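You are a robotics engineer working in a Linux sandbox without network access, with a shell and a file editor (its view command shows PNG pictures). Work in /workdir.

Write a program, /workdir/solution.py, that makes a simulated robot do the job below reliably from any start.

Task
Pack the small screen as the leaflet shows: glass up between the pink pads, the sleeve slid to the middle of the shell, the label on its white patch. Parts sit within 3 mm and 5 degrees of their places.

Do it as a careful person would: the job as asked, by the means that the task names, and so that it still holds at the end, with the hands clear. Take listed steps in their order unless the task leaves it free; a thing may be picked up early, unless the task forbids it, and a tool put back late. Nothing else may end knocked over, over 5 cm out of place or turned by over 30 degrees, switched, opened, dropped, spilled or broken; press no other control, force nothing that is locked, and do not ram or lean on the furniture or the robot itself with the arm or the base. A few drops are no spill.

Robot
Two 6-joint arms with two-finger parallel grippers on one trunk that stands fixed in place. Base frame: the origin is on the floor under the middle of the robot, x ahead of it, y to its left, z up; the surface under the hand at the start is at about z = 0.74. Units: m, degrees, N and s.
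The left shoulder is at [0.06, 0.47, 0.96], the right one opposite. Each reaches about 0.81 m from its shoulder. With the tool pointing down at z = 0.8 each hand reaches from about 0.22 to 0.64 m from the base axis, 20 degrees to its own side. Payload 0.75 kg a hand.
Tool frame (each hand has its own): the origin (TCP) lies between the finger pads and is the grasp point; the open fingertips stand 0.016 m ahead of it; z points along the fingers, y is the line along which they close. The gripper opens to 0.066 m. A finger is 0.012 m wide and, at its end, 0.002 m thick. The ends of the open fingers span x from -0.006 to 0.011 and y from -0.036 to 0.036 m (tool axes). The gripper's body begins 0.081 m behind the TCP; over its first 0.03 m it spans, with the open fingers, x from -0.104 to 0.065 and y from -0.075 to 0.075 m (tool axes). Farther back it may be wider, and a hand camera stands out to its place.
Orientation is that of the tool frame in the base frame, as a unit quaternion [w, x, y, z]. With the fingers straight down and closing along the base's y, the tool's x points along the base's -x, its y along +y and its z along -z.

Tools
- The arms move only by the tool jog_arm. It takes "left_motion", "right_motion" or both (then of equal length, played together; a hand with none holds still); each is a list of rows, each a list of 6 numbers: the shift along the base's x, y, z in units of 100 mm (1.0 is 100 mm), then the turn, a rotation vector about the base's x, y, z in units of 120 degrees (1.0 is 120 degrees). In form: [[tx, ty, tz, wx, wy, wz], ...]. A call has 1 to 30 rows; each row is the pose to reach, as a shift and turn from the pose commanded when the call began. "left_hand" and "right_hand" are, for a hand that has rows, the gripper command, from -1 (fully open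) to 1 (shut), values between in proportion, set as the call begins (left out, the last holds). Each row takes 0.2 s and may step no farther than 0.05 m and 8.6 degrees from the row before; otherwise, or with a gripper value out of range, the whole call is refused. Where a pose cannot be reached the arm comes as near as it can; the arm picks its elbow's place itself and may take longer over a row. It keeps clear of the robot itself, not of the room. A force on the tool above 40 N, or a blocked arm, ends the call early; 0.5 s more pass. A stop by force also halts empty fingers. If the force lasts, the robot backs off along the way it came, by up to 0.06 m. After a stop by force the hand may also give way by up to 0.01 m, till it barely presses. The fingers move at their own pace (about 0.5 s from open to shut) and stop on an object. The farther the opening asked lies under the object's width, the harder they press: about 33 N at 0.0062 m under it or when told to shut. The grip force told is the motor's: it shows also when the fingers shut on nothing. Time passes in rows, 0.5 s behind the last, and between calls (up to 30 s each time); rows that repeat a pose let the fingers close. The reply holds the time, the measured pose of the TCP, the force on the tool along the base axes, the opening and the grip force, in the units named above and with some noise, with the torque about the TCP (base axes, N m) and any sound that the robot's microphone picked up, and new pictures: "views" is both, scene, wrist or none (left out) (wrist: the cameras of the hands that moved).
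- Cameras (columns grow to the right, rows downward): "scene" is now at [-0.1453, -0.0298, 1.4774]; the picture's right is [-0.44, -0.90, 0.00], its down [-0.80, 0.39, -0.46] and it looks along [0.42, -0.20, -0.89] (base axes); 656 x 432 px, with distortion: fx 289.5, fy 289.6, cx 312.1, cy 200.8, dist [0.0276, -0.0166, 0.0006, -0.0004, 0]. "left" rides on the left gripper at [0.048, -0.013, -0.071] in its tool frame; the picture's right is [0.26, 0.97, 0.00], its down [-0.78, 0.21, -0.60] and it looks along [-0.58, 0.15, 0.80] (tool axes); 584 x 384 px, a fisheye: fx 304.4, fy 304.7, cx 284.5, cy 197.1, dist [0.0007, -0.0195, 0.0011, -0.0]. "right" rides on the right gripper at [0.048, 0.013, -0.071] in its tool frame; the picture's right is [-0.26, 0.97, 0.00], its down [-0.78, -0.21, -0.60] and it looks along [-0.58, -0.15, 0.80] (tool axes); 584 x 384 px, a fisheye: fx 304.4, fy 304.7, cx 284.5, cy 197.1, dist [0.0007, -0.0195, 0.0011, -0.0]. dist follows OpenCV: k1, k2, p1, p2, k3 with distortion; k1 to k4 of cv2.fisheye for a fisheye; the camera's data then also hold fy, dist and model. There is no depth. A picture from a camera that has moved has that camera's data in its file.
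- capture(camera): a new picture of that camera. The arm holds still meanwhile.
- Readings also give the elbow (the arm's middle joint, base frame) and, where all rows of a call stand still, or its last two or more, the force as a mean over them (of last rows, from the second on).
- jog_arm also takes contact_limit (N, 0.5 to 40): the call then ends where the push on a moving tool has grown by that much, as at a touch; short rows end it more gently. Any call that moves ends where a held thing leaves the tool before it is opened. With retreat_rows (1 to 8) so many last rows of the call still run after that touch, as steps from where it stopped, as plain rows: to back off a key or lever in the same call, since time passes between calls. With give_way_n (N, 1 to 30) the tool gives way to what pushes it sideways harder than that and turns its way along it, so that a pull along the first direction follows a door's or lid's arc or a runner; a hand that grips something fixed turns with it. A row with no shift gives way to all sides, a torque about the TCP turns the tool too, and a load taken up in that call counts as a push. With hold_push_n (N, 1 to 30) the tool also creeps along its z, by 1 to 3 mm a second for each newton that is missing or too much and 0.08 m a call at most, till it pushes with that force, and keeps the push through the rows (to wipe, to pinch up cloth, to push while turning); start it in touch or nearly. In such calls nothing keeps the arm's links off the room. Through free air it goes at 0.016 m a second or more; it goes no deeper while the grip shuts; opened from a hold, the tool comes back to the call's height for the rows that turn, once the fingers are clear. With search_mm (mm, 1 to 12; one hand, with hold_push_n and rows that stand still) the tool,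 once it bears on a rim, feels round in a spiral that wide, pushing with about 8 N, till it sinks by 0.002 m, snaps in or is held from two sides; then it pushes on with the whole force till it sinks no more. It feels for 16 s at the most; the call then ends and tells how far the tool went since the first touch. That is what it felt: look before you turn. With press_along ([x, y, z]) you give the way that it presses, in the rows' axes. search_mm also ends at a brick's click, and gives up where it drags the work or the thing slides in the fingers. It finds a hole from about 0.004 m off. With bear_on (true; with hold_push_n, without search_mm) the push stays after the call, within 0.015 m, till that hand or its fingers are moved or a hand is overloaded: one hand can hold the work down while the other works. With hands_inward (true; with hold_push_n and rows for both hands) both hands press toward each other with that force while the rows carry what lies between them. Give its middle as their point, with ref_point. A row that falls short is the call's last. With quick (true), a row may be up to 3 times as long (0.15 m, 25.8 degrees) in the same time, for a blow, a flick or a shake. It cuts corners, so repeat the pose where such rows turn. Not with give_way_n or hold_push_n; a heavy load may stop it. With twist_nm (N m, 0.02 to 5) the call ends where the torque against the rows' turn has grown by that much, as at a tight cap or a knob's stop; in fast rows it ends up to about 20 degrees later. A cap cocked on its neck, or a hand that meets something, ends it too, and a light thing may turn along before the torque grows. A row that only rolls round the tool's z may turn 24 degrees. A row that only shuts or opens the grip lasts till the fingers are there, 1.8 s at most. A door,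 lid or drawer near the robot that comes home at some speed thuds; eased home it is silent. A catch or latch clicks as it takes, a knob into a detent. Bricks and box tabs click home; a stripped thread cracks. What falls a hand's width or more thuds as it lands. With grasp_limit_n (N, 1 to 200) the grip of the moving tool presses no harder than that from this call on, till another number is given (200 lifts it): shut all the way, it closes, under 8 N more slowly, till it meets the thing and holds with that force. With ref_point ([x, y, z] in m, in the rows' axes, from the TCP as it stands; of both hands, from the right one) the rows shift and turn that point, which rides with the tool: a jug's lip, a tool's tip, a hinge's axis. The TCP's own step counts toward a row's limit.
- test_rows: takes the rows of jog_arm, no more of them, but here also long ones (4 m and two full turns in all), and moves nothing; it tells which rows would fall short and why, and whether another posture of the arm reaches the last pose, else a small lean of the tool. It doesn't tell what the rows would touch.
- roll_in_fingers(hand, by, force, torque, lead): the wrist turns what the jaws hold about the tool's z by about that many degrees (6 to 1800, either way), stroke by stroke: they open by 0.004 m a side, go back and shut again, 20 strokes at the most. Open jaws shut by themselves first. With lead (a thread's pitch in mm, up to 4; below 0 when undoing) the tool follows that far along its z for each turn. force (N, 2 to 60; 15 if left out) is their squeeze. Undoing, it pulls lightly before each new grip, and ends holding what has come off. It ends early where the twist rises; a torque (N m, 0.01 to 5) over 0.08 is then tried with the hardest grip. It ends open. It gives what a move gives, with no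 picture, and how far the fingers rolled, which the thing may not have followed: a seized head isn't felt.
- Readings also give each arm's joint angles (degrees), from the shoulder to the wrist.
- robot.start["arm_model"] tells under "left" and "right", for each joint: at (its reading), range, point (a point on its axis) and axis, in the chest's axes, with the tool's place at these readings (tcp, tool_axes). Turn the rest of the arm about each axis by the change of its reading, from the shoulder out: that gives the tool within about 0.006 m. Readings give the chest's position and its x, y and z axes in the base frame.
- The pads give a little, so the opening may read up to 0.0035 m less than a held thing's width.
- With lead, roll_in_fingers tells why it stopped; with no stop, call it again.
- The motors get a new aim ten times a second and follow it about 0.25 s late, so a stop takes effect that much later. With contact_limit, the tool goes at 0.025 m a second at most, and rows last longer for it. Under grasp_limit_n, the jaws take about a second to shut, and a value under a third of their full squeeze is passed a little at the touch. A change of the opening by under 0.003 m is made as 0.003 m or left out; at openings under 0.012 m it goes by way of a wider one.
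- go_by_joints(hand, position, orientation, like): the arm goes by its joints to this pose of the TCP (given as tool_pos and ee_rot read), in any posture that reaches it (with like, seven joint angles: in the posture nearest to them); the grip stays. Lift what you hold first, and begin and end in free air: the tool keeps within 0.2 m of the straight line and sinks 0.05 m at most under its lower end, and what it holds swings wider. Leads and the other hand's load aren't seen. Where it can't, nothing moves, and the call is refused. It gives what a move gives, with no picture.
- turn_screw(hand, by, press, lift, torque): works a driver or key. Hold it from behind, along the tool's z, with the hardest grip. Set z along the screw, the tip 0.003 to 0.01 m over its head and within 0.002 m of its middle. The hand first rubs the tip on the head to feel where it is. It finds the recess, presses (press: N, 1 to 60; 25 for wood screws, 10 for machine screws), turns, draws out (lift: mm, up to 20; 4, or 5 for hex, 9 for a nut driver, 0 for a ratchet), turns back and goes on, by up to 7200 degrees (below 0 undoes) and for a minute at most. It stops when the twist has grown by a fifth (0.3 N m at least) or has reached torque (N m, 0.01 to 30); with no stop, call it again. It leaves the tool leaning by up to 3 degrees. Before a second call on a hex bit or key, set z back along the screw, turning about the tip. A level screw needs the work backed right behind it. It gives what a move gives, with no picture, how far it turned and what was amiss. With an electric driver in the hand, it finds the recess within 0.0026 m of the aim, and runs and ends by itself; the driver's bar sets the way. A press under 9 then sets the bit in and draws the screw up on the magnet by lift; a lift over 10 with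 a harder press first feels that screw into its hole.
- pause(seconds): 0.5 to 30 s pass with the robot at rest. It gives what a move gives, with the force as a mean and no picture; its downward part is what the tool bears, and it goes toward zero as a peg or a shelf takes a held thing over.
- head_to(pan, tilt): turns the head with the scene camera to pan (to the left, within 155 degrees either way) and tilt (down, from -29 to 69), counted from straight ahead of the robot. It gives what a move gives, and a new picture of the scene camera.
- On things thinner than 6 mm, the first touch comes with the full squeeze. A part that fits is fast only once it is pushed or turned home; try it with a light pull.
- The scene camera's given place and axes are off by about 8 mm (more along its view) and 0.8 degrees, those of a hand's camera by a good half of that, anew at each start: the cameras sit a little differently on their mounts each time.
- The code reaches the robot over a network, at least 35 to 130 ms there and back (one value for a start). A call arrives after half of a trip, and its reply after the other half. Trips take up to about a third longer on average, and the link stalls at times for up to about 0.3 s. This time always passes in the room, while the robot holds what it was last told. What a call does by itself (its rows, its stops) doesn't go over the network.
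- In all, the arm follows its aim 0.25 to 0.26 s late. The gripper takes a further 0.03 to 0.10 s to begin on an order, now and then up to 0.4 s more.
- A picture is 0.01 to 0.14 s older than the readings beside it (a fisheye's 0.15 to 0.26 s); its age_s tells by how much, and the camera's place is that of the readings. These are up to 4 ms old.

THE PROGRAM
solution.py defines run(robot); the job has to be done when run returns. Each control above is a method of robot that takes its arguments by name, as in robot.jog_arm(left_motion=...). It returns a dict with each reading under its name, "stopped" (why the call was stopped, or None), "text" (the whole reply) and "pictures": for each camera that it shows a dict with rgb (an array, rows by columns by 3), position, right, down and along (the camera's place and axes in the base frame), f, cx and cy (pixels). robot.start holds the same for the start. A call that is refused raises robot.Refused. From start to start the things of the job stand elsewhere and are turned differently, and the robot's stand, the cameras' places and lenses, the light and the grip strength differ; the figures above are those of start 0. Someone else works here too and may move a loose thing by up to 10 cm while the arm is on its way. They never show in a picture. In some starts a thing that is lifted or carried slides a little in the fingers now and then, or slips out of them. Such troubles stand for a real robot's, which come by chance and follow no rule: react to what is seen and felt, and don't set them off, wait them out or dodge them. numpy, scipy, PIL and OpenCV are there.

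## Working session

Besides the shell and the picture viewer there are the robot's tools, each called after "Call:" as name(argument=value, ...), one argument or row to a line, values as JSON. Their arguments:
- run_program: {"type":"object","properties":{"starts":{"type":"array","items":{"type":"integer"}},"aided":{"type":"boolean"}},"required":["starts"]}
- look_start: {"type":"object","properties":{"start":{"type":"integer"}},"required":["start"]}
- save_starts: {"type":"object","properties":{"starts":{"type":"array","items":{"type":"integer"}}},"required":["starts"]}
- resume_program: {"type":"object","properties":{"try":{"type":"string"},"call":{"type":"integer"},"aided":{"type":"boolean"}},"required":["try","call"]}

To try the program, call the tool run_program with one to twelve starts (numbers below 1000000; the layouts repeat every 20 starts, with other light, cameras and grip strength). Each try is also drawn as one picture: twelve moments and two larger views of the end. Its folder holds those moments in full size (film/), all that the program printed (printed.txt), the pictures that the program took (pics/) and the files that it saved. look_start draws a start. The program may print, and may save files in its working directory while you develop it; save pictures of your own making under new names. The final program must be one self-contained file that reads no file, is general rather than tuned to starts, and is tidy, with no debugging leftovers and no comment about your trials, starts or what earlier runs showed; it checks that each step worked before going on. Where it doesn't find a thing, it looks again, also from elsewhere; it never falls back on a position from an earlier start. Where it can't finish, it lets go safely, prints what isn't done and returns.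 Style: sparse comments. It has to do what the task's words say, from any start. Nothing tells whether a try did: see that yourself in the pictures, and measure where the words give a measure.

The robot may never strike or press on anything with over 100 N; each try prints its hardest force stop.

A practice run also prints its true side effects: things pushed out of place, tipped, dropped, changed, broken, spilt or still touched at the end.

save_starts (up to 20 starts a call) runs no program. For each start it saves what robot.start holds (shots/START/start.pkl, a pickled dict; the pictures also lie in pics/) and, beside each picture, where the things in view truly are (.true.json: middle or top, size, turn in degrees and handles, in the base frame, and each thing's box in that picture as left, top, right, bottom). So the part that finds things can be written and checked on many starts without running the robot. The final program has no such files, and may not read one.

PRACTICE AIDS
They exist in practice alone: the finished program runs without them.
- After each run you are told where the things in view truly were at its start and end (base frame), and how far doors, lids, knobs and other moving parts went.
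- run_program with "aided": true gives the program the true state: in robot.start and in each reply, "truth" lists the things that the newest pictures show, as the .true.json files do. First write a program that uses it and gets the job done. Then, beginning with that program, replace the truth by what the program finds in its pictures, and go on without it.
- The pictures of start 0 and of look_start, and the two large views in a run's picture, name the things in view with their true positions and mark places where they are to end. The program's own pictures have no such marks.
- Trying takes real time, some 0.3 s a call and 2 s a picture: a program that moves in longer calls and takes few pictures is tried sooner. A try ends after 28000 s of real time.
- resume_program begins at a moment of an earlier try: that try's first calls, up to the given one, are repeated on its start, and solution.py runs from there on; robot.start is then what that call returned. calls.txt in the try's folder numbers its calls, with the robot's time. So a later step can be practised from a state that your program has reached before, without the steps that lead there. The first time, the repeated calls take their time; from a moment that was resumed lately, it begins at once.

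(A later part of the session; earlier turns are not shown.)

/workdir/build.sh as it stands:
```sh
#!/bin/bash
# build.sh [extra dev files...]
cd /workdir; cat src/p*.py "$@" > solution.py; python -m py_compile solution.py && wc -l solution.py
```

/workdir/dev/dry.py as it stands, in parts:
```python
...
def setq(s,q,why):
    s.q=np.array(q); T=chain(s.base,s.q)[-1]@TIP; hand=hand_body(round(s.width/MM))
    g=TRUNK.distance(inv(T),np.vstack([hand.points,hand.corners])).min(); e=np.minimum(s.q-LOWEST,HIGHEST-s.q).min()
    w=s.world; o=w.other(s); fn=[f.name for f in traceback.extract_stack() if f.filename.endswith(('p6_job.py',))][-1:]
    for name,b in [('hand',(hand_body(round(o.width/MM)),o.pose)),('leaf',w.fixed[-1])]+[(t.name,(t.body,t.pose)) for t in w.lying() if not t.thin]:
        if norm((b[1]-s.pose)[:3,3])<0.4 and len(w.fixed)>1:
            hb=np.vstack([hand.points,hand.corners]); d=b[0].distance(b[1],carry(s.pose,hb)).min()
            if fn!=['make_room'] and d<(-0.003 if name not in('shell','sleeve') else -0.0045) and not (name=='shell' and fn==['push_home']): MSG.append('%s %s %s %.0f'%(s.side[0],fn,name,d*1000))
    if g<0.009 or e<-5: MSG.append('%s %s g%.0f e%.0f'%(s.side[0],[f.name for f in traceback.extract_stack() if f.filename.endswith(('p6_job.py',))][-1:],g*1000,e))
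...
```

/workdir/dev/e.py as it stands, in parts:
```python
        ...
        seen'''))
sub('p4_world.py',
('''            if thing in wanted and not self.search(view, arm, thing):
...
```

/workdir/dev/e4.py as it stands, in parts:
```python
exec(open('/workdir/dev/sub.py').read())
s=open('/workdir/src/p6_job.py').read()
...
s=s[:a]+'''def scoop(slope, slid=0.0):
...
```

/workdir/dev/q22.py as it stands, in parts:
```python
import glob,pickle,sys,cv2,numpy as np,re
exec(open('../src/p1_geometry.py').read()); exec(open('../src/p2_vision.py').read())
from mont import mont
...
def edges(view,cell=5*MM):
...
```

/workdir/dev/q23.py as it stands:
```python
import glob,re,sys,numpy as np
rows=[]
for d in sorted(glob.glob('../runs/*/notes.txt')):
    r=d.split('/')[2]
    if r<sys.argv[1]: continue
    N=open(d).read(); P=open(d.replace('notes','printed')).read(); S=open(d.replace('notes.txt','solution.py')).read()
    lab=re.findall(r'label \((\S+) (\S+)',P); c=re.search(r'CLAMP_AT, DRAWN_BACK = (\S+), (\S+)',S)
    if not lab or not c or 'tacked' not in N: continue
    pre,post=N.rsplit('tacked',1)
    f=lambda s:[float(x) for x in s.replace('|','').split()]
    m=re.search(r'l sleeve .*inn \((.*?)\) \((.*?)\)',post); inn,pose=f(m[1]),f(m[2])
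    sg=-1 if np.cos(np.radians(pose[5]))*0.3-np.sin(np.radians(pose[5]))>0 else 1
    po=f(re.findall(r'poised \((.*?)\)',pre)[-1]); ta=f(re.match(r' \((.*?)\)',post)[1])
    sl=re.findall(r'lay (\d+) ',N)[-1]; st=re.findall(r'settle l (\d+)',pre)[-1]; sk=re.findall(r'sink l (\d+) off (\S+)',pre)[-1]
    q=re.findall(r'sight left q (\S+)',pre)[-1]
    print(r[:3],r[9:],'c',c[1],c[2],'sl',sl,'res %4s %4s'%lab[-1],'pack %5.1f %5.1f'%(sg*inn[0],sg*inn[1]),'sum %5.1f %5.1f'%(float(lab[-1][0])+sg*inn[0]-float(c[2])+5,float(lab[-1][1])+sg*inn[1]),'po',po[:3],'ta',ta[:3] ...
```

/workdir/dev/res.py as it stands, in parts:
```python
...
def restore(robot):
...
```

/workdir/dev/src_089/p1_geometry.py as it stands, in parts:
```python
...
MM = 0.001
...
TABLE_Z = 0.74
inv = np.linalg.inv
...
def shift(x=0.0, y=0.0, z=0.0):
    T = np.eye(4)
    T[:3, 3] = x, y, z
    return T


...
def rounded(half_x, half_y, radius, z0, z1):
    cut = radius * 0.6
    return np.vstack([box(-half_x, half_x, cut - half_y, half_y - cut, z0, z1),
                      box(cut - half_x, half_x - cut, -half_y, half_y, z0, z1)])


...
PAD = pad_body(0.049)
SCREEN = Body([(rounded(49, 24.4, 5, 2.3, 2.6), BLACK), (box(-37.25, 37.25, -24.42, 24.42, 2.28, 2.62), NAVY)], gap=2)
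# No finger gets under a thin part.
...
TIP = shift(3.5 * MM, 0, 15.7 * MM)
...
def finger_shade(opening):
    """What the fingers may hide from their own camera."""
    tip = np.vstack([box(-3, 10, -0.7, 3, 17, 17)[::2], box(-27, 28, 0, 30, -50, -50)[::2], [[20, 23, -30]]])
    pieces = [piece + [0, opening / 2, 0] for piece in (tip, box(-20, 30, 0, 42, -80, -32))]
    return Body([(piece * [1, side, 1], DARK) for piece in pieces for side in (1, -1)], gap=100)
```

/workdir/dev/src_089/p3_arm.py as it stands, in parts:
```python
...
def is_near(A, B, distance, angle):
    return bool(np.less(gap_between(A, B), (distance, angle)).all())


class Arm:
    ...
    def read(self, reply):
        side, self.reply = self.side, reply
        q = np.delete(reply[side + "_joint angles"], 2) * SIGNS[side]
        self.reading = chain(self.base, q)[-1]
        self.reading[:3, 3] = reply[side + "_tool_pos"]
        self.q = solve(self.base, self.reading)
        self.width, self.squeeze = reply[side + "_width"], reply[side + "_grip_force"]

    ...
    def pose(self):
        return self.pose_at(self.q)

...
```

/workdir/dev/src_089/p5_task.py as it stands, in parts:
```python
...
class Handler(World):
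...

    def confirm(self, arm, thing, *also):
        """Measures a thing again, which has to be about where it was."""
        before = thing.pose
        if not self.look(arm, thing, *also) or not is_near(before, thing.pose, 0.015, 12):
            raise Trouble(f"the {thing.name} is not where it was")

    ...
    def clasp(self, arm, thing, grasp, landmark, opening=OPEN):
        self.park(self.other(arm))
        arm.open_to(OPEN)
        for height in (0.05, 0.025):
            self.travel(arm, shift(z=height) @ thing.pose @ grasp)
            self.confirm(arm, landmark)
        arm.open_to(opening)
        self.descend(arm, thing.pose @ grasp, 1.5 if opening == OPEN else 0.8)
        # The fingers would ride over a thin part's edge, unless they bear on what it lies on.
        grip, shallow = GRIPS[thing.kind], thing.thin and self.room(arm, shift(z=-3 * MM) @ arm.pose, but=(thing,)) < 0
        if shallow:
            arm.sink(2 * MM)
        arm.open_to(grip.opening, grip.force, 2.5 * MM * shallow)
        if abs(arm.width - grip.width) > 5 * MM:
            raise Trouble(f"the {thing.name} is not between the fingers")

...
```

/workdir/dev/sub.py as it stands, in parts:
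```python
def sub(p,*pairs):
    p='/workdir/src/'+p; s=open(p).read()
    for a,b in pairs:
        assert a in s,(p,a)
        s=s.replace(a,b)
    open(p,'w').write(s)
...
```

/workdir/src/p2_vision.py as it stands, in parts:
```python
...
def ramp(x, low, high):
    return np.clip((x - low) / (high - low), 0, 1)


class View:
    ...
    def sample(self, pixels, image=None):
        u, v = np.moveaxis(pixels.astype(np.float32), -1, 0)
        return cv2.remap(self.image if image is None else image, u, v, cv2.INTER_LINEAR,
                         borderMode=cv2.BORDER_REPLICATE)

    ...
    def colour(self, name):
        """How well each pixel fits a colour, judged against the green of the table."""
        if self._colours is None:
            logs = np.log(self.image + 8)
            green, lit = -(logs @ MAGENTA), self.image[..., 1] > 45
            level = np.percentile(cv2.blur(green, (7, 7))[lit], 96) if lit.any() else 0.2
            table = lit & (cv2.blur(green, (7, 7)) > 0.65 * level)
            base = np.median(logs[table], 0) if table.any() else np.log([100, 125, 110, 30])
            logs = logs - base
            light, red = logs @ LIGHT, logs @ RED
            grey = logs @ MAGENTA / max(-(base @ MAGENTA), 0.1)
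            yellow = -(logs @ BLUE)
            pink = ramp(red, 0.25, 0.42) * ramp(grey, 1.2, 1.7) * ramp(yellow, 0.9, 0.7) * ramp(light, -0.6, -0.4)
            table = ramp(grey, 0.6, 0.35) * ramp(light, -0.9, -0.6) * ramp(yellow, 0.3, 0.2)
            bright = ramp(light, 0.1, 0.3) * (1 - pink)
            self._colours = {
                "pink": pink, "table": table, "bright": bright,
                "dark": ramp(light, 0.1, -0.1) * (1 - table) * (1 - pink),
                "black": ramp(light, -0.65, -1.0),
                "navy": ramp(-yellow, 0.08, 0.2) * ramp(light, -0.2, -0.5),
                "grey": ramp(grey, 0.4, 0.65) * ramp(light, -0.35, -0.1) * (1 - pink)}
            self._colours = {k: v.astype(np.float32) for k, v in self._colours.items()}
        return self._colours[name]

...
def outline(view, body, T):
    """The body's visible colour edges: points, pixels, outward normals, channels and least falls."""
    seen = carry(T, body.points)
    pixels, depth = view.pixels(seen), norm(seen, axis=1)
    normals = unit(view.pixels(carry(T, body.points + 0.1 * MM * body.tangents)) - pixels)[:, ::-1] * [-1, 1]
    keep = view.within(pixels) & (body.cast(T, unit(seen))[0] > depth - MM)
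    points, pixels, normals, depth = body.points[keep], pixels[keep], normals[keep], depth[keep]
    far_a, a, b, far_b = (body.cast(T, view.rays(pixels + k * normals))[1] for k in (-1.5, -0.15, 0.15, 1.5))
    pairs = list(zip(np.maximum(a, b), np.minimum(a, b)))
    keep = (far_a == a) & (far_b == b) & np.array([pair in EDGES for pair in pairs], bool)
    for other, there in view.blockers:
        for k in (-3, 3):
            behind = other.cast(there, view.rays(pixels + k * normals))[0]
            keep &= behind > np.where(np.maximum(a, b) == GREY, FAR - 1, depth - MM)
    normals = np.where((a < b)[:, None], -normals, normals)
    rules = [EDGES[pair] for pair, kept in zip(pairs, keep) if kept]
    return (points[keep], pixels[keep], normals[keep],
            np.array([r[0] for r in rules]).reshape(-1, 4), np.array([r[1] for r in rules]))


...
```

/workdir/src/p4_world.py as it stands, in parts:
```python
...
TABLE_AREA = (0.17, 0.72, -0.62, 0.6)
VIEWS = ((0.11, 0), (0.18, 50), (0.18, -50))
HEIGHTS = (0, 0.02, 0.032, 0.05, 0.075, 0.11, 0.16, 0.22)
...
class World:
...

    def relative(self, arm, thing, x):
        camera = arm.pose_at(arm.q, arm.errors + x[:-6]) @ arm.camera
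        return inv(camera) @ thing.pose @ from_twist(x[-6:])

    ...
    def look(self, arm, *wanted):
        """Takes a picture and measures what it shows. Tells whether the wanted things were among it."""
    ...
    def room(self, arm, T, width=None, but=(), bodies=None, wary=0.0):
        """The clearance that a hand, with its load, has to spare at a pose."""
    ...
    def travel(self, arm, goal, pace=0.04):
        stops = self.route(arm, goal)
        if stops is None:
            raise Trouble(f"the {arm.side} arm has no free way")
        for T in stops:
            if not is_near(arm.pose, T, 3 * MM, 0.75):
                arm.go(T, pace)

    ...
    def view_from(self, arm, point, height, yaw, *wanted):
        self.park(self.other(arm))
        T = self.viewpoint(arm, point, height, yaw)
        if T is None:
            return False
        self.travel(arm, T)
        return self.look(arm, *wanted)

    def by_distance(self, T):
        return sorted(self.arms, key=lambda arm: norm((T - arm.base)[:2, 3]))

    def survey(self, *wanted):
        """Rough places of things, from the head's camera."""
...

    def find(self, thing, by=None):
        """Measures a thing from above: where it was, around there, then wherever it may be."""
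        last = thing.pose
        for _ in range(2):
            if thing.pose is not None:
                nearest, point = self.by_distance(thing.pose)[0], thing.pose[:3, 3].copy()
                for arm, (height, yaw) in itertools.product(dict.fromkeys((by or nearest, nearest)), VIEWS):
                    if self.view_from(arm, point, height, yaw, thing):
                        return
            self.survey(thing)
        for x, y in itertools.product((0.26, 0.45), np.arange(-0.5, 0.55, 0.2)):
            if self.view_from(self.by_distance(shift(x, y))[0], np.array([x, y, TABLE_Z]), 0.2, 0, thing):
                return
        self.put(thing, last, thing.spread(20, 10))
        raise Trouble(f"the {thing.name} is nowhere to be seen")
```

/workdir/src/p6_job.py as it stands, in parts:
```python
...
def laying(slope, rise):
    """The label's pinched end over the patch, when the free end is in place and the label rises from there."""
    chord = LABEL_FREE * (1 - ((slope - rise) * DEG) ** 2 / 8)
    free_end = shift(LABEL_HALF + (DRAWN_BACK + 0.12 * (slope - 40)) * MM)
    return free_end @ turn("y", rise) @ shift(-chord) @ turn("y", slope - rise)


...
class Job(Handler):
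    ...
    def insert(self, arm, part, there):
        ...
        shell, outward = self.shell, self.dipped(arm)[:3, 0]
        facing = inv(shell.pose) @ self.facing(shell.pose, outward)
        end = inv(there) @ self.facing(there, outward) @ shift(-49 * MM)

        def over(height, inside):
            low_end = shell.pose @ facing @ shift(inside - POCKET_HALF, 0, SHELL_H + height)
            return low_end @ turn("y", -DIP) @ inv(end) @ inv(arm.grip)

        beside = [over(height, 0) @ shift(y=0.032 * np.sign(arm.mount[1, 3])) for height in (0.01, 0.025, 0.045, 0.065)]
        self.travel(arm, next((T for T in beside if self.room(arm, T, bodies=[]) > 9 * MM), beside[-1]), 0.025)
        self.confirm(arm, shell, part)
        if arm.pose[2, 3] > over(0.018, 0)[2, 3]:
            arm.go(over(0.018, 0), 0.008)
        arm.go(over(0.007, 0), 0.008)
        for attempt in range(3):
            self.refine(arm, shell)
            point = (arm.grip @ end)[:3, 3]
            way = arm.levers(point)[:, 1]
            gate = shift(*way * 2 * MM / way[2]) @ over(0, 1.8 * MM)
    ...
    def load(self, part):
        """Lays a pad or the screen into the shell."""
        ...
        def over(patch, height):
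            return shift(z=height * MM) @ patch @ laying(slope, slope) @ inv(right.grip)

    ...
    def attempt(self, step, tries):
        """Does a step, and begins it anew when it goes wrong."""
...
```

```bash
cd /workdir/src; python - <<'E'
exec(open('/workdir/dev/sub.py').read())
sub('p1_geometry.py',("rounded(49, 24.4, 5, 2.3, 2.6)","rounded(49, 24.4, 5, 1.5, 2.6)"))
sub('p2_vision.py',("""    normals = np.where((a < b)[:, None], -normals, normals)
""","""    normals = np.where((a < b)[:, None], -normals, normals)
    # Glare on the glass blots out the screen's edges.
    if body is SCREEN and keep.any():
        keep &= view.sample(pixels - np.array([2, 5, 8])[:, None, None] * normals, view.colour("glare")).max(0) < 0.5
"""),
("""                "pink": pink, "table": table, "bright": bright,
""","""                "pink": pink, "table": table, "bright": bright, "glare": ramp(light, -0.1, 0.1) * (1 - table),
"""))
sub('p4_world.py',("VIEWS = ((0.11, 0), (0.18, 50), (0.18, -50))","VIEWS = ((0.11, 0), (0.18, 50), (0.18, -50), (0.12, 180))"),
('''    def find(self, thing, by=None):
        """Measures a thing from above: where it was, around there, then wherever it may be."""
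        last = thing.pose
        for _ in range(2):
            if thing.pose is not None:
                nearest, point = self.by_distance(thing.pose)[0], thing.pose[:3, 3].copy()
                for arm, (height, yaw) in itertools.product(dict.fromkeys((by or nearest, nearest)), VIEWS):
                    if self.view_from(arm, point, height, yaw, thing):
                        return
            self.survey(thing)
        for x, y in itertools.product((0.26, 0.45), np.arange(-0.5, 0.55, 0.2)):
            if self.view_from(self.by_distance(shift(x, y))[0], np.array([x, y, TABLE_Z]), 0.2, 0, thing):
                return
''','''    def look_over(self, thing, by):
        """Whether a thing shows about where it was. The trunk hides less from a camera that looks back."""
        nearest, point = self.by_distance(thing.pose)[0], thing.pose[:3, 3].copy()
        views = itertools.product(dict.fromkeys((by or nearest, nearest)), VIEWS if point[0] > 0.22 else VIEWS[::-1])
        return any(self.view_from(arm, point, height, yaw, thing) for arm, (height, yaw) in views)

    def find(self, thing, by=None):
        """Measures a thing from above: where it was, then where the head sees it, then wherever it may be."""
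        last = thing.pose
        for _ in range(2):
            if thing.pose is not None and self.look_over(thing, by):
                return
            self.survey(thing)
        for (x, yaw), y in itertools.product(((0.26, 180), (0.45, 0)), np.arange(-0.5, 0.55, 0.2)):
            if (self.view_from(self.by_distance(shift(x, y))[0], np.array([x, y, TABLE_Z]), 0.2, yaw, thing)
                    and self.look_over(thing, by)):
                return
'''),
('''    def relative(self, arm, thing, x):''','''    def in_sight(self, arm, T, thing):
        """How many points of a thing's outline a hand would see past its load, from a pose."""
        camera = inv(T @ arm.camera)
        shades = *self.fixed, (finger_shade(round(arm.width / MM)), T @ inv(TIP)), (arm.held.body, T @ arm.grip)
        self.last_view.blockers = [(body, camera @ there) for body, there in shades]
        return len(outline(self.last_view, thing.body, camera @ thing.pose)[0])

    def relative(self, arm, thing, x):'''))
sub('p5_task.py',('''    def confirm(self, arm, thing, *also):
        """Measures a thing again, which has to be about where it was."""
        before = thing.pose
        if not self.look(arm, thing, *also) or not is_near(before, thing.pose, 0.015, 12):
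''','''    def confirm(self, arm, thing, *also, sidesteps=()):
        """Measures a thing again, which has to be about where it was."""
        before, here, seen = thing.pose, arm.pose, self.look(arm, thing, *also)
        for aside in sidesteps:
            if not seen:
                self.travel(arm, here @ shift(y=aside))
                seen = self.look(arm, thing, *also)
                self.travel(arm, here)
        if not seen or not is_near(before, thing.pose, 0.015, 12):
'''),
("            self.confirm(arm, landmark)\n","            self.confirm(arm, landmark, sidesteps=(0.018, -0.018))\n"))
sub('p6_job.py',('''        beside = [over(height, 0) @ shift(y=0.032 * np.sign(arm.mount[1, 3])) for height in (0.01, 0.025, 0.045, 0.065)]
        self.travel(arm, next((T for T in beside if self.room(arm, T, bodies=[]) > 9 * MM), beside[-1]), 0.025)
''','''        def merit(T):
            return min(self.room(arm, T, but=(shell,), wary=6 * MM), 3 * MM), min(self.in_sight(arm, T, shell), 32)

        beside = [over(height, 0) @ shift(along, aside * np.sign(arm.mount[1, 3]))
                  for height in (0.01, 0.025, 0.045, 0.065) for along in (0, -0.02) for aside in (0.032, 0.02, 0.045)]
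        self.travel(arm, max(beside, key=merit), 0.025)
'''))
E
cd ..; ./build.sh dev/hook.py; cd dev; cat res.py | cut -c1-250; ./n.sh 096_start134 0 9999 | awk '/pinch/{p=1} p' | grep -v "sink\|open" | head -60; python q23.py 096
```

```text
2131 solution.py
# res.py RUN CALL codefile : builds solution.py that goes on from the world state at that call (a look)
import sys,pickle,base64,zlib,glob,os,subprocess
d=glob.glob('/workdir/runs/'+sys.argv[1])[0]; call=int(sys.argv[2])
if os.path.exists(d+'/snaps.pkl'):
    S=pickle.load(open(d+'/snaps.pkl','rb')); assert call in S,sorted(S); blob=S[call]
else:
    from replay import *
    G,loc=replay(sys.argv[1],call+1); h=open('/workdir/dev/hook.py').read(); exec(h[h.index('def snapshot'):h.index('SNAPS={}')],G); blob=G['snapshot'](loc['run']['w'])
open('/workdir/dev/xr.py','w').write('''

import base64,zlib,pickle
CALL0=%d
STATE=pickle.loads(zlib.decompress(base64.b64decode(%r)))
def restore(robot):
    def init(s,robot,side): s.trunk_gap=0.011; vars(s).update(STATE['arms'][side]); s.robot=robot
    Arm.__init__=init; w=Job(robot); T=list(w.things.values())
    for t,d in zip(T,STATE['things']): vars(t).update(d)
    vars(w).update(STATE['rest']); w.last_view=None; w.parts=[T[i] for i in STATE['parts']]
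    w.fixed=list(zip((TRUNK,LEAFLET),STATE['fixed'])); w.shell.body=shell_body(w.level)
    for a in w.arms:
        if a.held: a.held=[t for t in T if t.name==a.held][0]
    return w
'''%(call,base64.b64encode(zlib.compress(blob)))+open('/workdir/dev/'+sys.argv[3]).read())
print(subprocess.run('./build.sh dev/xr.py dev/hook.py',shell=True,cwd='/workdir',capture_output=True,text=True).stdout)
[407] pinch 35 [20, 90] 2.1684043449710089e-16
[413] r block q 0.97 n 155 d 173 chi 2.0 inn (0.7 -1.0 0.9 | -0.2 -0.3 0.1) (520.2 -249.7 740.1 | -0.0 0.0 8.2)
[416] r block q 0.87 n 138 d 157 chi 0.1 inn (0.0 0.0 -0.0 | 0.1 0.0 0.0) (520.2 -249.7 740.1 | -0.0 0.0 8.2)
[418] settle r 1 off (-0.3 -0.6 1.0 | 0.2 -0.1 -0.0)
[427] settle r 0 off (-1.1 0.5 -0.3 | 0.0 -0.1 -0.1)
[443] r sleeve q 0.91 n 114 d 140 chi 1.7 inn (-0.2 0.6 -0.6 | -0.3 0.5 0.2) (433.2 -79.9 740.0 | -0.0 -0.0 -72.5)
[450] l sleeve q 1.00 n 135 d 222 chi 1.0 inn (0.5 0.5 -0.3 | 0.2 0.2 0.1) (433.2 -79.9 740.0 | -0.0 -0.0 -72.5)
[450] label q 1.00 n 175 (2.8 0.7 0.0 | -0.4 -0.1 0.1)
[450] lay 50 (35, 180)
[459] r sleeve q 0.88 n 112 d 140 chi 1.1 inn (-0.2 -0.1 -0.2 | -0.3 0.3 0.2) (433.2 -79.9 740.0 | -0.0 -0.0 -72.4)
[459] sight right q 0.87 n 112 (-0.1 -0.0 -0.1 | -0.2 0.1 0.1)
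[461] l shell q 1.00 n 32 d 176 chi 0.9 inn (0.3 -0.1 1.0 | -0.0 0.3 -0.0) (433.4 -79.5 741.0 | 0.0 -0.0 -72.6)
[461] l sleeve q 0.99 n 126 d 177 chi 4.2 inn (0.2 0.6 0.1 | 1.7 -0.3 -0.0) (433.3 -79.9 740.0 | -0.0 -0.0 -72.5)
[461] sight left q 0.98 n 123 (0.1 0.0 -0.2 | 0.2 -0.1 -0.0)
[461] read 0.95 (-0.5 -0.4 -0.0 | 0.0 0.0 1.0)
[470] settle r 7 off (0.6 0.2 0.3 | -0.1 -0.2 0.3)
[471] poised (0.0 -0.6 0.4 | 0.2 -0.2 -0.6)
[473] settle l 1 off (1.5 -0.6 -0.5 | 0.5 0.3 0.0)
[482] settle r 9 off (0.1 0.0 -0.2 | -0.0 -0.3 0.6)
[483] poised (0.1 0.8 -0.5 | 0.7 -0.1 -0.1)
[487] dab [-2.75 0.66 2.05] [-0.8, 1.3, 5.2]
[487] tacked (0.7 1.6 0.7 | 0.5 -0.1 0.0)
[489] dab [-2.87 0.8 0.53] [-3.8, 4.2, 7.1]
[494] l shell q 1.00 n 32 d 173 chi 27.7 inn (1.4 -0.7 0.3 | -0.3 0.4 0.1) (433.3 -79.7 741.2 | -0.0 -0.0 -72.4)
[494] l sleeve q 0.98 n 170 d 174 chi 1.6 inn (0.8 -0.1 -0.2 | 0.9 -0.2 0.1) (433.2 -80.6 740.0 | 0.0 -0.0 -72.3)
[494] sight left q 0.98 n 170 (0.0 0.0 -0.3 | 0.1 -0.1 0.0)
[494] read 0.94 (2.0 1.8 0.0 | 0.0 0.0 -1.0)
[502] l shell q 0.98 n 48 d 219 chi 4.6 inn (1.5 -0.5 0.2 | 0.6 -0.2 0.3) (433.3 -79.9 741.2 | -0.0 -0.0 -72.4)
[502] l sleeve q 1.00 n 147 d 221 chi 2.5 inn (-0.1 0.5 -0.5 | 0.0 -0.3 -0.1) (433.3 -80.7 739.9 | 0.0 -0.0 -72.3)
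[508] r shell q 1.00 n 50 d 165 chi 1.5 inn (0.8 -0.3 0.5 | -0.1 0.4 -0.0) (433.2 -80.1 741.2 | -0.0 -0.0 -72.4)
[508] r sleeve q 0.97 n 155 d 167 chi 5.2 inn (-0.4 0.3 -0.2 | 0.4 -0.2 0.0) (433.3 -80.7 739.9 | 0.0 -0.0 -72.3)
[510] settle r 0 off (0.9 0.6 -1.3 | 0.1 0.3 -0.1)
[514] smooth [-0.03 -0.72 0.01] [-1.5, -1.9, 4.5]
[516] settle r 0 off (0.2 -0.7 0.9 | 0.2 0.0 -0.0)
[521] smooth [ 0.78 -0.33 -0.19] [-1.8, -3.5, 6.0]
[523] settle r 0 off (-0.5 -1.3 1.2 | -0.0 0.0 -0.2)
[526] smooth [-1.24 2.86 0.07] [-3.3, -3.8, 4.0]
[528] settle r 0 off (-0.6 -0.4 1.4 | 0.3 -0.2 -0.2)
[532] smooth [-0.52 0.31 0.16] [-2.3, -2.1, 4.3]
[536] settle r 2 off (-0.8 -1.4 1.0 | 0.3 -0.1 -0.2)
[541] smooth [-0.28 0.94 0.26] [-1.6, -2.1, 4.0]
[547] r shell q 0.94 n 47 d 208 chi 9.5 inn (1.6 -1.8 2.0 | -0.2 2.0 -0.1) (433.2 -80.3 741.3 | -0.0 -0.0 -72.5)
[547] r sleeve q 0.90 n 173 d 210 chi 0.7 inn (0.1 -0.8 -0.5 | 0.1 -0.4 -0.1) (432.3 -81.1 739.9 | 0.0 -0.0 -72.3)
[551] r sleeve q 0.89 n 171 d 191 chi 0.8 inn (-0.0 -0.3 -0.1 | -0.0 -0.1 -0.0) (432.2 -81.1 739.9 | 0.0 -0.0 -72.3)
[551] r shell q 0.95 n 43 d 189 chi 2.2 inn (0.1 -0.0 2.2 | -0.1 1.6 -0.1) (432.4 -80.7 740.9 | 0.0 -0.0 -72.6)
[551] offset (-0.3 0.3 1.0 | -0.0 -0.0 -0.3)
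[557] l shell q 0.94 n 49 d 157 chi 5.3 inn (1.1 -1.0 -0.3 | 0.1 -0.9 0.1) (432.2 -80.9 741.0 | 0.0 -0.1 -72.5)
[557] l sleeve q 0.92 n 155 d 159 chi 3.7 inn (0.8 0.1 -0.7 | 0.0 0.2 -0.1) (432.2 -81.4 739.9 | 0.0 -0.0 -72.4)
[557] sight left q 0.92 n 155 (0.4 0.1 -0.5 | 0.0 0.1 -0.0)
[557] read 0.94 (2.0 1.8 0.0 | 0.0 0.0 -1.0)
```

```bash
cd /workdir/dev; cat > q25.py <<'E'
import glob,re,sys,numpy as np
f=lambda s:[float(x) for x in s.replace('|','').split()]
R=[]
for d in sorted(sum((glob.glob('../runs/'+a+'*/notes.txt') for a in sys.argv[1:]),[])):
    N=open(d).read(); P=open(d.replace('notes','printed')).read(); lab=re.findall(r'label \((.*?)\)',P)
    if not lab or 'tacked' not in N: continue
    pre,post=N.rsplit('tacked',1); po=f(re.findall(r'poised \((.*?)\)',pre)[-1]); ta=f(re.match(r' \((.*?)\)',post)[1])
    sl=re.findall(r'lay (\d+) ',N)[-1]; res=np.mean([f(l) for l in lab],0); dab=f(re.findall(r'dab \[(.*?)\]',N)[-2])
    st=re.findall(r'settle r (\d+)',pre)[-2:]
    print(d.split('/')[2],'sl',sl,'res',res[[0,1,5]].round(1),'po',po[:3],'ta',ta[:3],'dab',np.round(dab,1),st); R.append([float(sl),*res[:2],*po[:3],*ta[:3],*dab])
R=np.array(R); print('mean',R.mean(0).round(2),'\nsd',R.std(0).round(2))
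E
python q25.py 09; cat ../src/p3_arm.py
```

```text
090_start107 sl 45 res [ 1.   0.6 -1. ] po [-0.1, 0.3, -0.8] ta [-0.1, 0.2, -0.7] dab [ 0.  -1.   2.6] ['2', '0']
091_start120 sl 40 res [ 0.  -0.5  0. ] po [-0.7, 0.2, 0.3] ta [-0.9, -0.2, 0.4] dab [-2.  -2.4  2.2] ['2', '2']
092_start103 sl 40 res [-1. -1.  0.] po [-0.5, -0.9, 0.3] ta [-0.6, -1.3, 0.5] dab [-4.9 -0.   2.5] ['1', '0']
093_start102 sl 40 res [ 0.8  0.  -0.5] po [0.3, -0.0, -0.5] ta [0.7, 0.2, -0.0] dab [-0.5  0.4  2.1] ['15', '0']
094_start124 sl 40 res [ 1.   0.3 -0.5] po [0.2, 0.6, -0.2] ta [0.8, 0.9, 0.3] dab [-1.7  1.8  2.5] ['2', '1']
095_start94 sl 45 res [-0.2  0.2 -1. ] po [0.2, -0.1, -0.2] ta [0.1, -0.5, 0.3] dab [-3.2 -1.4  2.9] ['3', '0']
096_start123 sl 40 res [ 0.  -0.5  0. ] po [0.1, -0.0, -0.2] ta [0.0, -0.1, -0.2] dab [-1.4 -0.5  2.1] ['2', '0']
096_start127 sl 45 res [ 0.5 -0.4 -1. ] po [-0.6, 0.2, 0.3] ta [-0.7, -0.2, 0.7] dab [-0.8 -1.1  2.6] ['2', '0']
096_start129 sl 40 res [0.2 0.4 1. ] po [0.1, 0.6, 0.1] ta [-0.0, 0.3, 0.8] dab [-2.4 -0.1  2.4] ['10', '4']
096_start132 sl 40 res [-0.5  0.5  0. ] po [-0.4, 0.4, 0.6] ta [-0.6, 0.6, 0.6] dab [-1.3  0.1  1.5] ['1', '0']
096_start134 sl 50 res [ 2.   1.6 -1. ] po [0.1, 0.8, -0.5] ta [0.7, 1.6, 0.7] dab [-2.8  0.7  2. ] ['7', '9']
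096_start135 sl 40 res [-0.5  0.5  0. ] po [-0.5, 0.2, 0.1] ta [-0.4, 0.4, -0.1] dab [-1.  -0.7  2.8] ['1', '3']
096_start143 sl 40 res [-0.5 -0.5  0. ] po [-0.3, -0.3, 0.5] ta [-0.2, -0.9, 0.9] dab [-2.7 -0.9  2.9] ['4', '0']
096_start149 sl 40 res [-0.2 -0.3 -1. ] po [-0.5, -1.1, 1.1] ta [0.4, -0.2, 2.2] dab [-3.4  1.5  1.7] ['9', '3']
mean [41.79  0.18  0.06 -0.19  0.06  0.06 -0.06  0.06  0.46 -2.01 -0.26  2.34] 
sd [3.05 0.77 0.63 0.34 0.52 0.49 0.53 0.7  0.65 1.27 1.09 0.41]


# ---------------------------------------------------------------- arms

LINKS = [shift(), shift(0.0595, 0, 0.3), shift(z=0.2), shift(z=0.1), shift(z=0.1047), shift(z=0.095)]
LOWEST, HIGHEST = np.array([[-150, -100, 30, -130, 12, -170], [150, 67, 170, 130, 122, 170]])
SIGNS = {"left": np.array([-1, 1, 1, -1, 1, -1]), "right": np.ones(6)}
DOWN = turn("y", 180)
# An arm's errors: joint offsets, height, the tool's seat, and a rest that changes with posture.
ERRORS = np.r_[2, 0.8, 0.8, 2.5, 2, 2, 1.5 * MM, [MM] * 3, [0.3 * DEG] * 3, [0.6 * MM] * 3, [0.15 * DEG] * 3]
POSTURAL = slice(13, 19)


def chain(base, q):
    frames = [base]
    for axis, angle, link in zip("zyyzyz", q, LINKS):
        frames.append(frames[-1] @ turn(axis, angle) @ link)
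    return frames


def solve(base, T):
    """The joint angles for a tool pose, elbow up; None beyond reach."""
    upper, kink, fore = np.hypot(0.0595, 0.3), np.arctan2(0.0595, 0.3), 0.3
    x, y, z = carry(inv(base) @ T, [0, 0, -0.1997])
    cosine = (x * x + y * y + z * z - upper ** 2 - fore ** 2) / (2 * upper * fore)
    if abs(cosine) > 1:
        return None
    bend = np.arccos(cosine)
    lean = np.arctan2(np.hypot(x, y), z) - np.arctan2(fore * np.sin(bend), upper + fore * cosine)
    q = np.array([np.arctan2(y, x), lean - kink, bend + kink]) / DEG
    R = (turn("z", q[0]) @ turn("y", q[1] + q[2])).T[:3, :3] @ T[:3, :3]
    return np.r_[q, np.array([np.arctan2(R[1, 2], R[0, 2]), np.arccos(R[2, 2]), np.arctan2(R[2, 1], -R[2, 0])]) / DEG]


def sag_and_friction(q):
    """By how many degrees a joint's command has to lead it: always, and in the sense of its motion."""
    frames = chain(np.eye(4), q)
    levers = np.array([np.cross((frames[5] - F)[:3, 3], F[:3, axis])[2] for F, axis in zip(frames, (2, 1, 1, 2, 1, 2))])
    return (0, 0.28, 0.28, 0, 0, 0) - 3.05 * levers, (0.28, 0.19, 0.17, 0.11, 0.2, 0.22) + np.abs(levers)


def gap_between(A, B):
    """Distance and angle (degrees) between two poses."""
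    twist = to_twist(inv(A) @ B)
    return norm(twist[:3]), norm(twist[3:]) / DEG


def is_near(A, B, distance, angle):
    return bool(np.less(gap_between(A, B), (distance, angle)).all())


class Arm:
    """One arm. Its poses are those of the point between the fingertips, where it truly is."""

    def __init__(self, robot, side):
        self.robot, self.side = robot, side
        self.base = shift(*np.add(robot.start["chest position"], robot.start["arm_model"][side]["point"][1]))
        self.errors = np.zeros(len(ERRORS))
        self.read(robot.start)
        self.mount = self.given_mount = inv(self.reading) @ View(robot.start["pictures"][side]).pose
        self.held, self.grip, self.last_look = None, np.eye(4), self.pose
        self.trunk_gap = 11 * MM
        self.anchor()

    def anchor(self):
        """Rows count from the commanded pose, which only an absolute move makes known."""
        self.command = chain(self.base, self.q + sag_and_friction(self.q)[0])[-1]
        orientation = np.roll(Rotation.from_matrix(self.command[:3, :3]).as_quat(), 1)
        try:
            self.read(self.robot.go_by_joints(hand=self.side, position=self.command[:3, 3].tolist(),
                                              orientation=orientation.tolist()))
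        except self.robot.Refused:
            self.command = self.reading

    def read(self, reply):
        side, self.reply = self.side, reply
        q = np.delete(reply[side + "_joint angles"], 2) * SIGNS[side]
        self.reading = chain(self.base, q)[-1]
        self.reading[:3, 3] = reply[side + "_tool_pos"]
        self.q = solve(self.base, self.reading)
        self.width, self.squeeze = reply[side + "_width"], reply[side + "_grip_force"]

    def seat(self, errors):
        return from_twist(errors[7:13]) @ from_twist(errors[POSTURAL]) @ TIP

    def pose_at(self, q, errors=None):
        errors = self.errors if errors is None else errors
        return chain(shift(z=errors[6]) @ self.base, q + errors[:6])[-1] @ self.seat(errors)

    @property
    def pose(self):
        return self.pose_at(self.q)

    @property
    def camera(self):
        return inv(TIP) @ self.mount

    def angles_for(self, T):
        q = solve(shift(z=self.errors[6]) @ self.base, T @ inv(self.seat(self.errors)))
        return None if q is None else q - self.errors[:6]

    def ease(self, T):
        """The degrees that the joints have to spare at a pose."""
        q = self.angles_for(T)
        return -np.inf if q is None else np.minimum(q - LOWEST, HIGHEST - q).min()

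    def keeps_posture(self, A, B):
        """Whether the wrist gets from one pose to the other without swinging round."""
        a, b = self.angles_for(A), self.angles_for(B)
        return a is not None and b is not None and np.abs(a - b).max() < 100

    def picture(self):
        self.read(self.robot.pause(seconds=0.5))
        view = View(self.robot.capture(camera=self.side)["pictures"][self.side])
        view.pose = self.pose @ self.camera
        return view

    def play(self, commands, **options):
        """Sends joint commands as rows of tool poses."""
        poses = [chain(self.base, q)[-1] for q in commands]
        rows = [[*(T - self.command)[:3, 3] * 10, *to_twist(T @ inv(self.command))[3:] / DEG / 120] for T in poses]
        reply = self.robot.jog_arm(**{self.side + "_motion": np.round(rows, 6).tolist()}, **options)
        self.read(reply)
        self.command = poses[-1]
        if reply["stopped"] or "out of reach" in reply["text"]:
            self.trunk_gap += 4 * MM * ("body" in reply["text"])
            self.anchor()
            raise Trouble(f"the {self.side} arm was stopped: {reply['stopped'] or 'out of reach'}")

    def follow(self, path, **options):
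        """Runs through joint angles. A joint that need not move keeps its command."""
        commands, before = [solve(self.base, self.command)], self.q
        for q in path:
            sag, friction = sag_and_friction(q)
            moved = np.abs(q - before) > 0.06
            command = np.where(moved, q + sag + 0.9 * friction * np.sign(q - before), commands[-1])
            distance, angle = gap_between(chain(self.base, commands[-1])[-1], chain(self.base, command)[-1])
            commands += list(np.linspace(commands[-1], command, 2 + int(max(distance / 0.045, angle / 7.5)))[1:])
            before = np.where(moved, q, before)
        for i in range(1, len(commands), 20):
            self.play(commands[i:i + 20], **options)

    def trace(self, poses):
        path = [self.angles_for(T) for T in poses]
        if any(q is None for q in path):
            raise Trouble(f"the {self.side} arm cannot reach")
        self.follow(path + path[-1:])

    def line(self, start, goal, pace):
        """Joint angles along a straight line of the fingertips, or None."""
        a, b = self.angles_for(start), self.angles_for(goal)
        if a is None or b is None:
            return None
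        swing = max(np.abs(b - a).max(), gap_between(start, goal)[1])
        count = int(np.ceil(1.5 * max(gap_between(start, goal)[0] / pace, swing / min(6.5, pace * 400), 0.1)))
        path = []
        for s in np.linspace(0, 1, count + 1)[1:]:
            s = s * s * (3 - 2 * s)
            T = self.pose_at(a + s * (b - a))
            T[:3, 3] = (start + s * (goal - start))[:3, 3]
            path.append(self.angles_for(T))
        return None if any(q is None for q in path) else path

    def go(self, goal, pace=0.02):
        path = self.line(self.pose, goal, pace)
        if path is None:
            raise Trouble(f"the {self.side} arm cannot reach")
        self.follow(path + path[-1:] * 2)

    def lift(self, height):
        """Goes straight up. An arm at full stretch also draws back a little."""
        back = unit((self.base - self.pose)[:3, 3]) * 0.005 * (self.q[2] < LOWEST[2])
        self.go(shift(*back) @ shift(z=height) @ self.pose, 0.008)

    def relaxed(self):
        """The command that leaves no joint straining against its friction. The wrist has a little play."""
        free, play = self.q + sag_and_friction(self.q)[0], np.repeat((0, 0.25), 3)
        return np.clip(solve(self.base, self.command), free - play, free + play)

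    def levers(self, point=(0, 0, 0)):
        """How a point of the hand moves for each degree of the three big joints."""
        return slopes(lambda d: carry(self.pose_at(self.q + np.r_[d, 0, 0, 0]), point), 3)[1]

    def nudge(self, miss):
        """Moves joints by a little. The wrist goes in jerks, so it rests unless it is asked to move."""
        command, (sag, friction) = solve(self.base, self.command), sag_and_friction(self.q)
        slack = np.maximum(0.75 * friction - np.sign(miss) * (command - self.q - sag), 0)
        command = command + 0.75 * miss + np.sign(miss) * slack
        command[3:] = np.where(miss == 0, self.relaxed(), command)[3:]
        self.play([command] * 2)

    def shove(self, way):
        """Adds a small shift to the command, which the hand follows once friction gives."""
        self.play([solve(self.base, self.command) + np.r_[np.linalg.solve(self.levers(), way), 0, 0, 0]] * 2)

    def settle(self, goal, within, point=(0, 0, 0), axes=np.eye(3), angles=(0.9, 0.9, 0.25)):
        """Creeps in free air until a point of the hand is in place, within limits (mm) along the axes."""
        limits = np.multiply(within, MM)
        for attempt in range(25):
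            wrist = np.r_[(self.angles_for(goal) - self.q)[3:5], to_twist(inv(self.pose) @ goal)[5] / DEG]
            wrist[np.abs(wrist) < np.multiply(angles, 1 if attempt < 8 else 3)] = 0
            off = inv(axes) @ (carry(goal, point) - carry(self.pose, point))
            if wrist.any():
                self.nudge(np.r_[0, 0, 0, wrist])
            elif (np.abs(off) > limits).any():
                miss = np.linalg.solve(self.levers(point), axes @ np.where(np.abs(off) > limits / 2, off, 0))
                self.nudge(np.r_[np.where(np.abs(miss) > 0.025, miss, 0), 0, 0, 0])
            else:
                return

    def sink(self, depth):
        """Commands the fingertips lower by the shoulder alone, which keeps them on a smooth arc."""
        shoulder, (sag, friction), count = np.arange(6) == 1, sag_and_friction(self.q), int(depth / (1.5 * MM)) + 1
        start = np.where(shoulder, np.maximum(solve(self.base, self.command), self.q + sag + 0.7 * friction),
                         self.relaxed())
        step = shoulder * -depth / self.levers()[2, 1]
        self.play([start + step * min(1, (i + 1) / count) for i in range(min(count + 1, 30))])

    def sink_to(self, height):
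        for _ in range(4):
            depth = self.pose[2, 3] - height
            if depth < 0.6 * MM:
                return
            self.sink(max(0.7 * depth, depth - 1.5 * MM))

    def press(self, height, beyond):
        """Comes down on a surface. The soft joints make about a newton of each millimetre beyond it."""
        self.sink_to(height + 3.5 * MM)
        self.sink(max(self.pose[2, 3] - height, 0) + beyond)

    def open_to(self, width, force=200, lower=0.0):
        """Moving fingers shake the joints loose, so these are relieved meanwhile, or asked to sink a little."""
        if min(width, self.width) > OPEN - MM:
            return
        command = self.relaxed() - (np.arange(6) == 1) * lower / self.levers()[2, 1]
        grip = {self.side + "_hand": 1 - 2 * width / OPEN}
        self.play([command] * (3 if force > 20 else 1), grasp_limit_n=force, **grip)
        if force <= 20:
            self.read(self.robot.pause(seconds=2))
```

```bash
cd /workdir/src; python - <<'E'
exec(open('/workdir/dev/sub.py').read())
sub('p6_job.py',("DRAWN_BACK + 0.12 * (slope - 40)","DRAWN_BACK + 0.04 * (slope - 40)"))
E
cd ../dev; cat > y30.py <<'E'
def run(robot):
    w=restore(robot)
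    w.attempt(lambda: w.load(w.parts[0]), 6)
E
cat > y31.py <<'E'
def run(robot):
    w=restore(robot)
    w.attempt(lambda: w.load(w.parts[1]), 6)
    w.attempt(lambda: w.load(w.parts[2]), 6)
E
python res.py 096_start128 64 y30.py
```

```text
2148 solution.py
```

Call:
resume_program(
  try="096_start128",
  call=64,
)

```text
start 128: the program ran to its end; ended at 1077 s after 392 calls; force stops 0; side effects: none; picture: runs/097_start128/film.png
truly, at the start (base frame, m): moulded screen shell middle [0.25, 0.096, 0.747], turned -78.0 degrees; foam pad middle [0.32, 0.265, 0.756], turned 27.0 degrees; small phone screen middle [0.277, 0.35, 0.756], turned 27.0 degrees; foam pad middle [0.234, 0.434, 0.756], turned 27.0 degrees; card sleeve middle [0.352, -0.092, 0.749], turned 32.0 degrees; sleeve label middle [0.447, -0.285, 0.785], turned 5.0 degrees; ribbed pad rest middle [0.277, 0.35, 0.747], turned -63.0 degrees; sleeve leaflet middle [0.596, 0.152, 0.873], turned -89.0 degrees; label block middle [0.473, -0.282, 0.762], turned -85.0 degrees
truly, at the end (base frame, m): moulded screen shell middle [0.171, 0.038, 0.747], turned -78.0 degrees; foam pad middle [0.32, 0.265, 0.756], turned 27.0 degrees; small phone screen middle [0.277, 0.35, 0.756], turned 27.0 degrees; foam pad middle [0.234, 0.434, 0.756], turned 27.0 degrees; card sleeve middle [0.352, -0.092, 0.749], turned 32.0 degrees; sleeve label middle [0.447, -0.285, 0.785], turned 5.0 degrees; sleeve leaflet middle [0.597, 0.153, 0.873], turned -88.0 degrees; label block middle [0.473, -0.282, 0.762], turned -85.0 degrees; ribbed pad rest middle [0.277, 0.35, 0.747], turned -63.0 degrees; sealed ampelvo carton middle [0.717, 0.535, 0.791], turned -92.0 degrees
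Trying again, since there is no room to load the shell.
Trying again, since there is no room to load the shell.
Trying again, since there is no room to load the shell.
Trying again, since there is no room to load the shell.
Trying again, since the shell is nowhere to be seen.
ack (most recent call last):
  File "solution.py", line 2126, in run
    try: _run(REC)
         ~~~~^^^^^
  File "solution.py", line 2062, in run
    w.attempt(lambda: w.load(w.parts[0]), 6)
    ~~~~~~~~~^^^^^^^^^^^^^^^^^^^^^^^^^^^^^^^
  File "solution.py", line 2005, in attempt
    return step()
  File "solution.py", line 2062, in <lambda>
    w.attempt(lambda: w.load(w.parts[0]), 6)
                      ~~~~~~^^^^^^^^^^^^
  File "solution.py", line 1586, in load
    self.arrange_for_loading()
    ~~~~~~~~~~~~~~~~~~~~~~~~^^
  File "solution.py", line 1440, in arrange_for_loading
    raise Trouble("there is no room to load the shell")
<run_path>.Trouble: there is no room to load the shell
```

```bash
cd /workdir/dev; python res.py 096_start131 163 y31.py
```

```text
2149 solution.py
```

Call:
resume_program(
  try="096_start131",
  call=163,
)

```text
start 131: the program ran to its end; ended at 717 s after 352 calls; force stops 0; side effects: none; picture: runs/098_start131/film.png
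truly, at the start (base frame, m): moulded screen shell middle [0.34, -0.211, 0.747], turned -145.0 degrees; foam pad middle [0.323, 0.018, 0.756], turned -14.0 degrees; small phone screen middle [0.347, 0.11, 0.756], turned -14.0 degrees; foam pad middle [0.37, 0.202, 0.756], turned -14.0 degrees; card sleeve middle [0.48, -0.356, 0.749], turned 124.0 degrees; sleeve label middle [0.331, -0.468, 0.785], turned -11.0 degrees; ribbed pad rest middle [0.347, 0.11, 0.747], turned -104.0 degrees; label block middle [0.357, -0.473, 0.762], turned -101.0 degrees; sleeve leaflet middle [0.586, -0.07, 0.873], turned -89.0 degrees
truly, at the end (base frame, m): moulded screen shell middle [0.273, -0.108, 0.747], turned 120.0 degrees; foam pad middle [0.273, -0.108, 0.744], turned 120.0 degrees; small phone screen middle [0.273, -0.108, 0.748], turned 120.0 degrees; foam pad middle [0.273, -0.108, 0.751], turned 120.0 degrees; card sleeve middle [0.48, -0.356, 0.749], turned 124.0 degrees; sleeve label middle [0.331, -0.468, 0.785], turned -11.0 degrees; ribbed pad rest middle [0.347, 0.11, 0.747], turned -104.0 degrees; label block middle [0.357, -0.473, 0.762], turned -101.0 degrees; sleeve leaflet middle [0.586, -0.07, 0.873], turned -89.0 degrees
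Trying again, since the screen does not lie in the shell.
Trying again, since the second pad does not lie in the shell.
```

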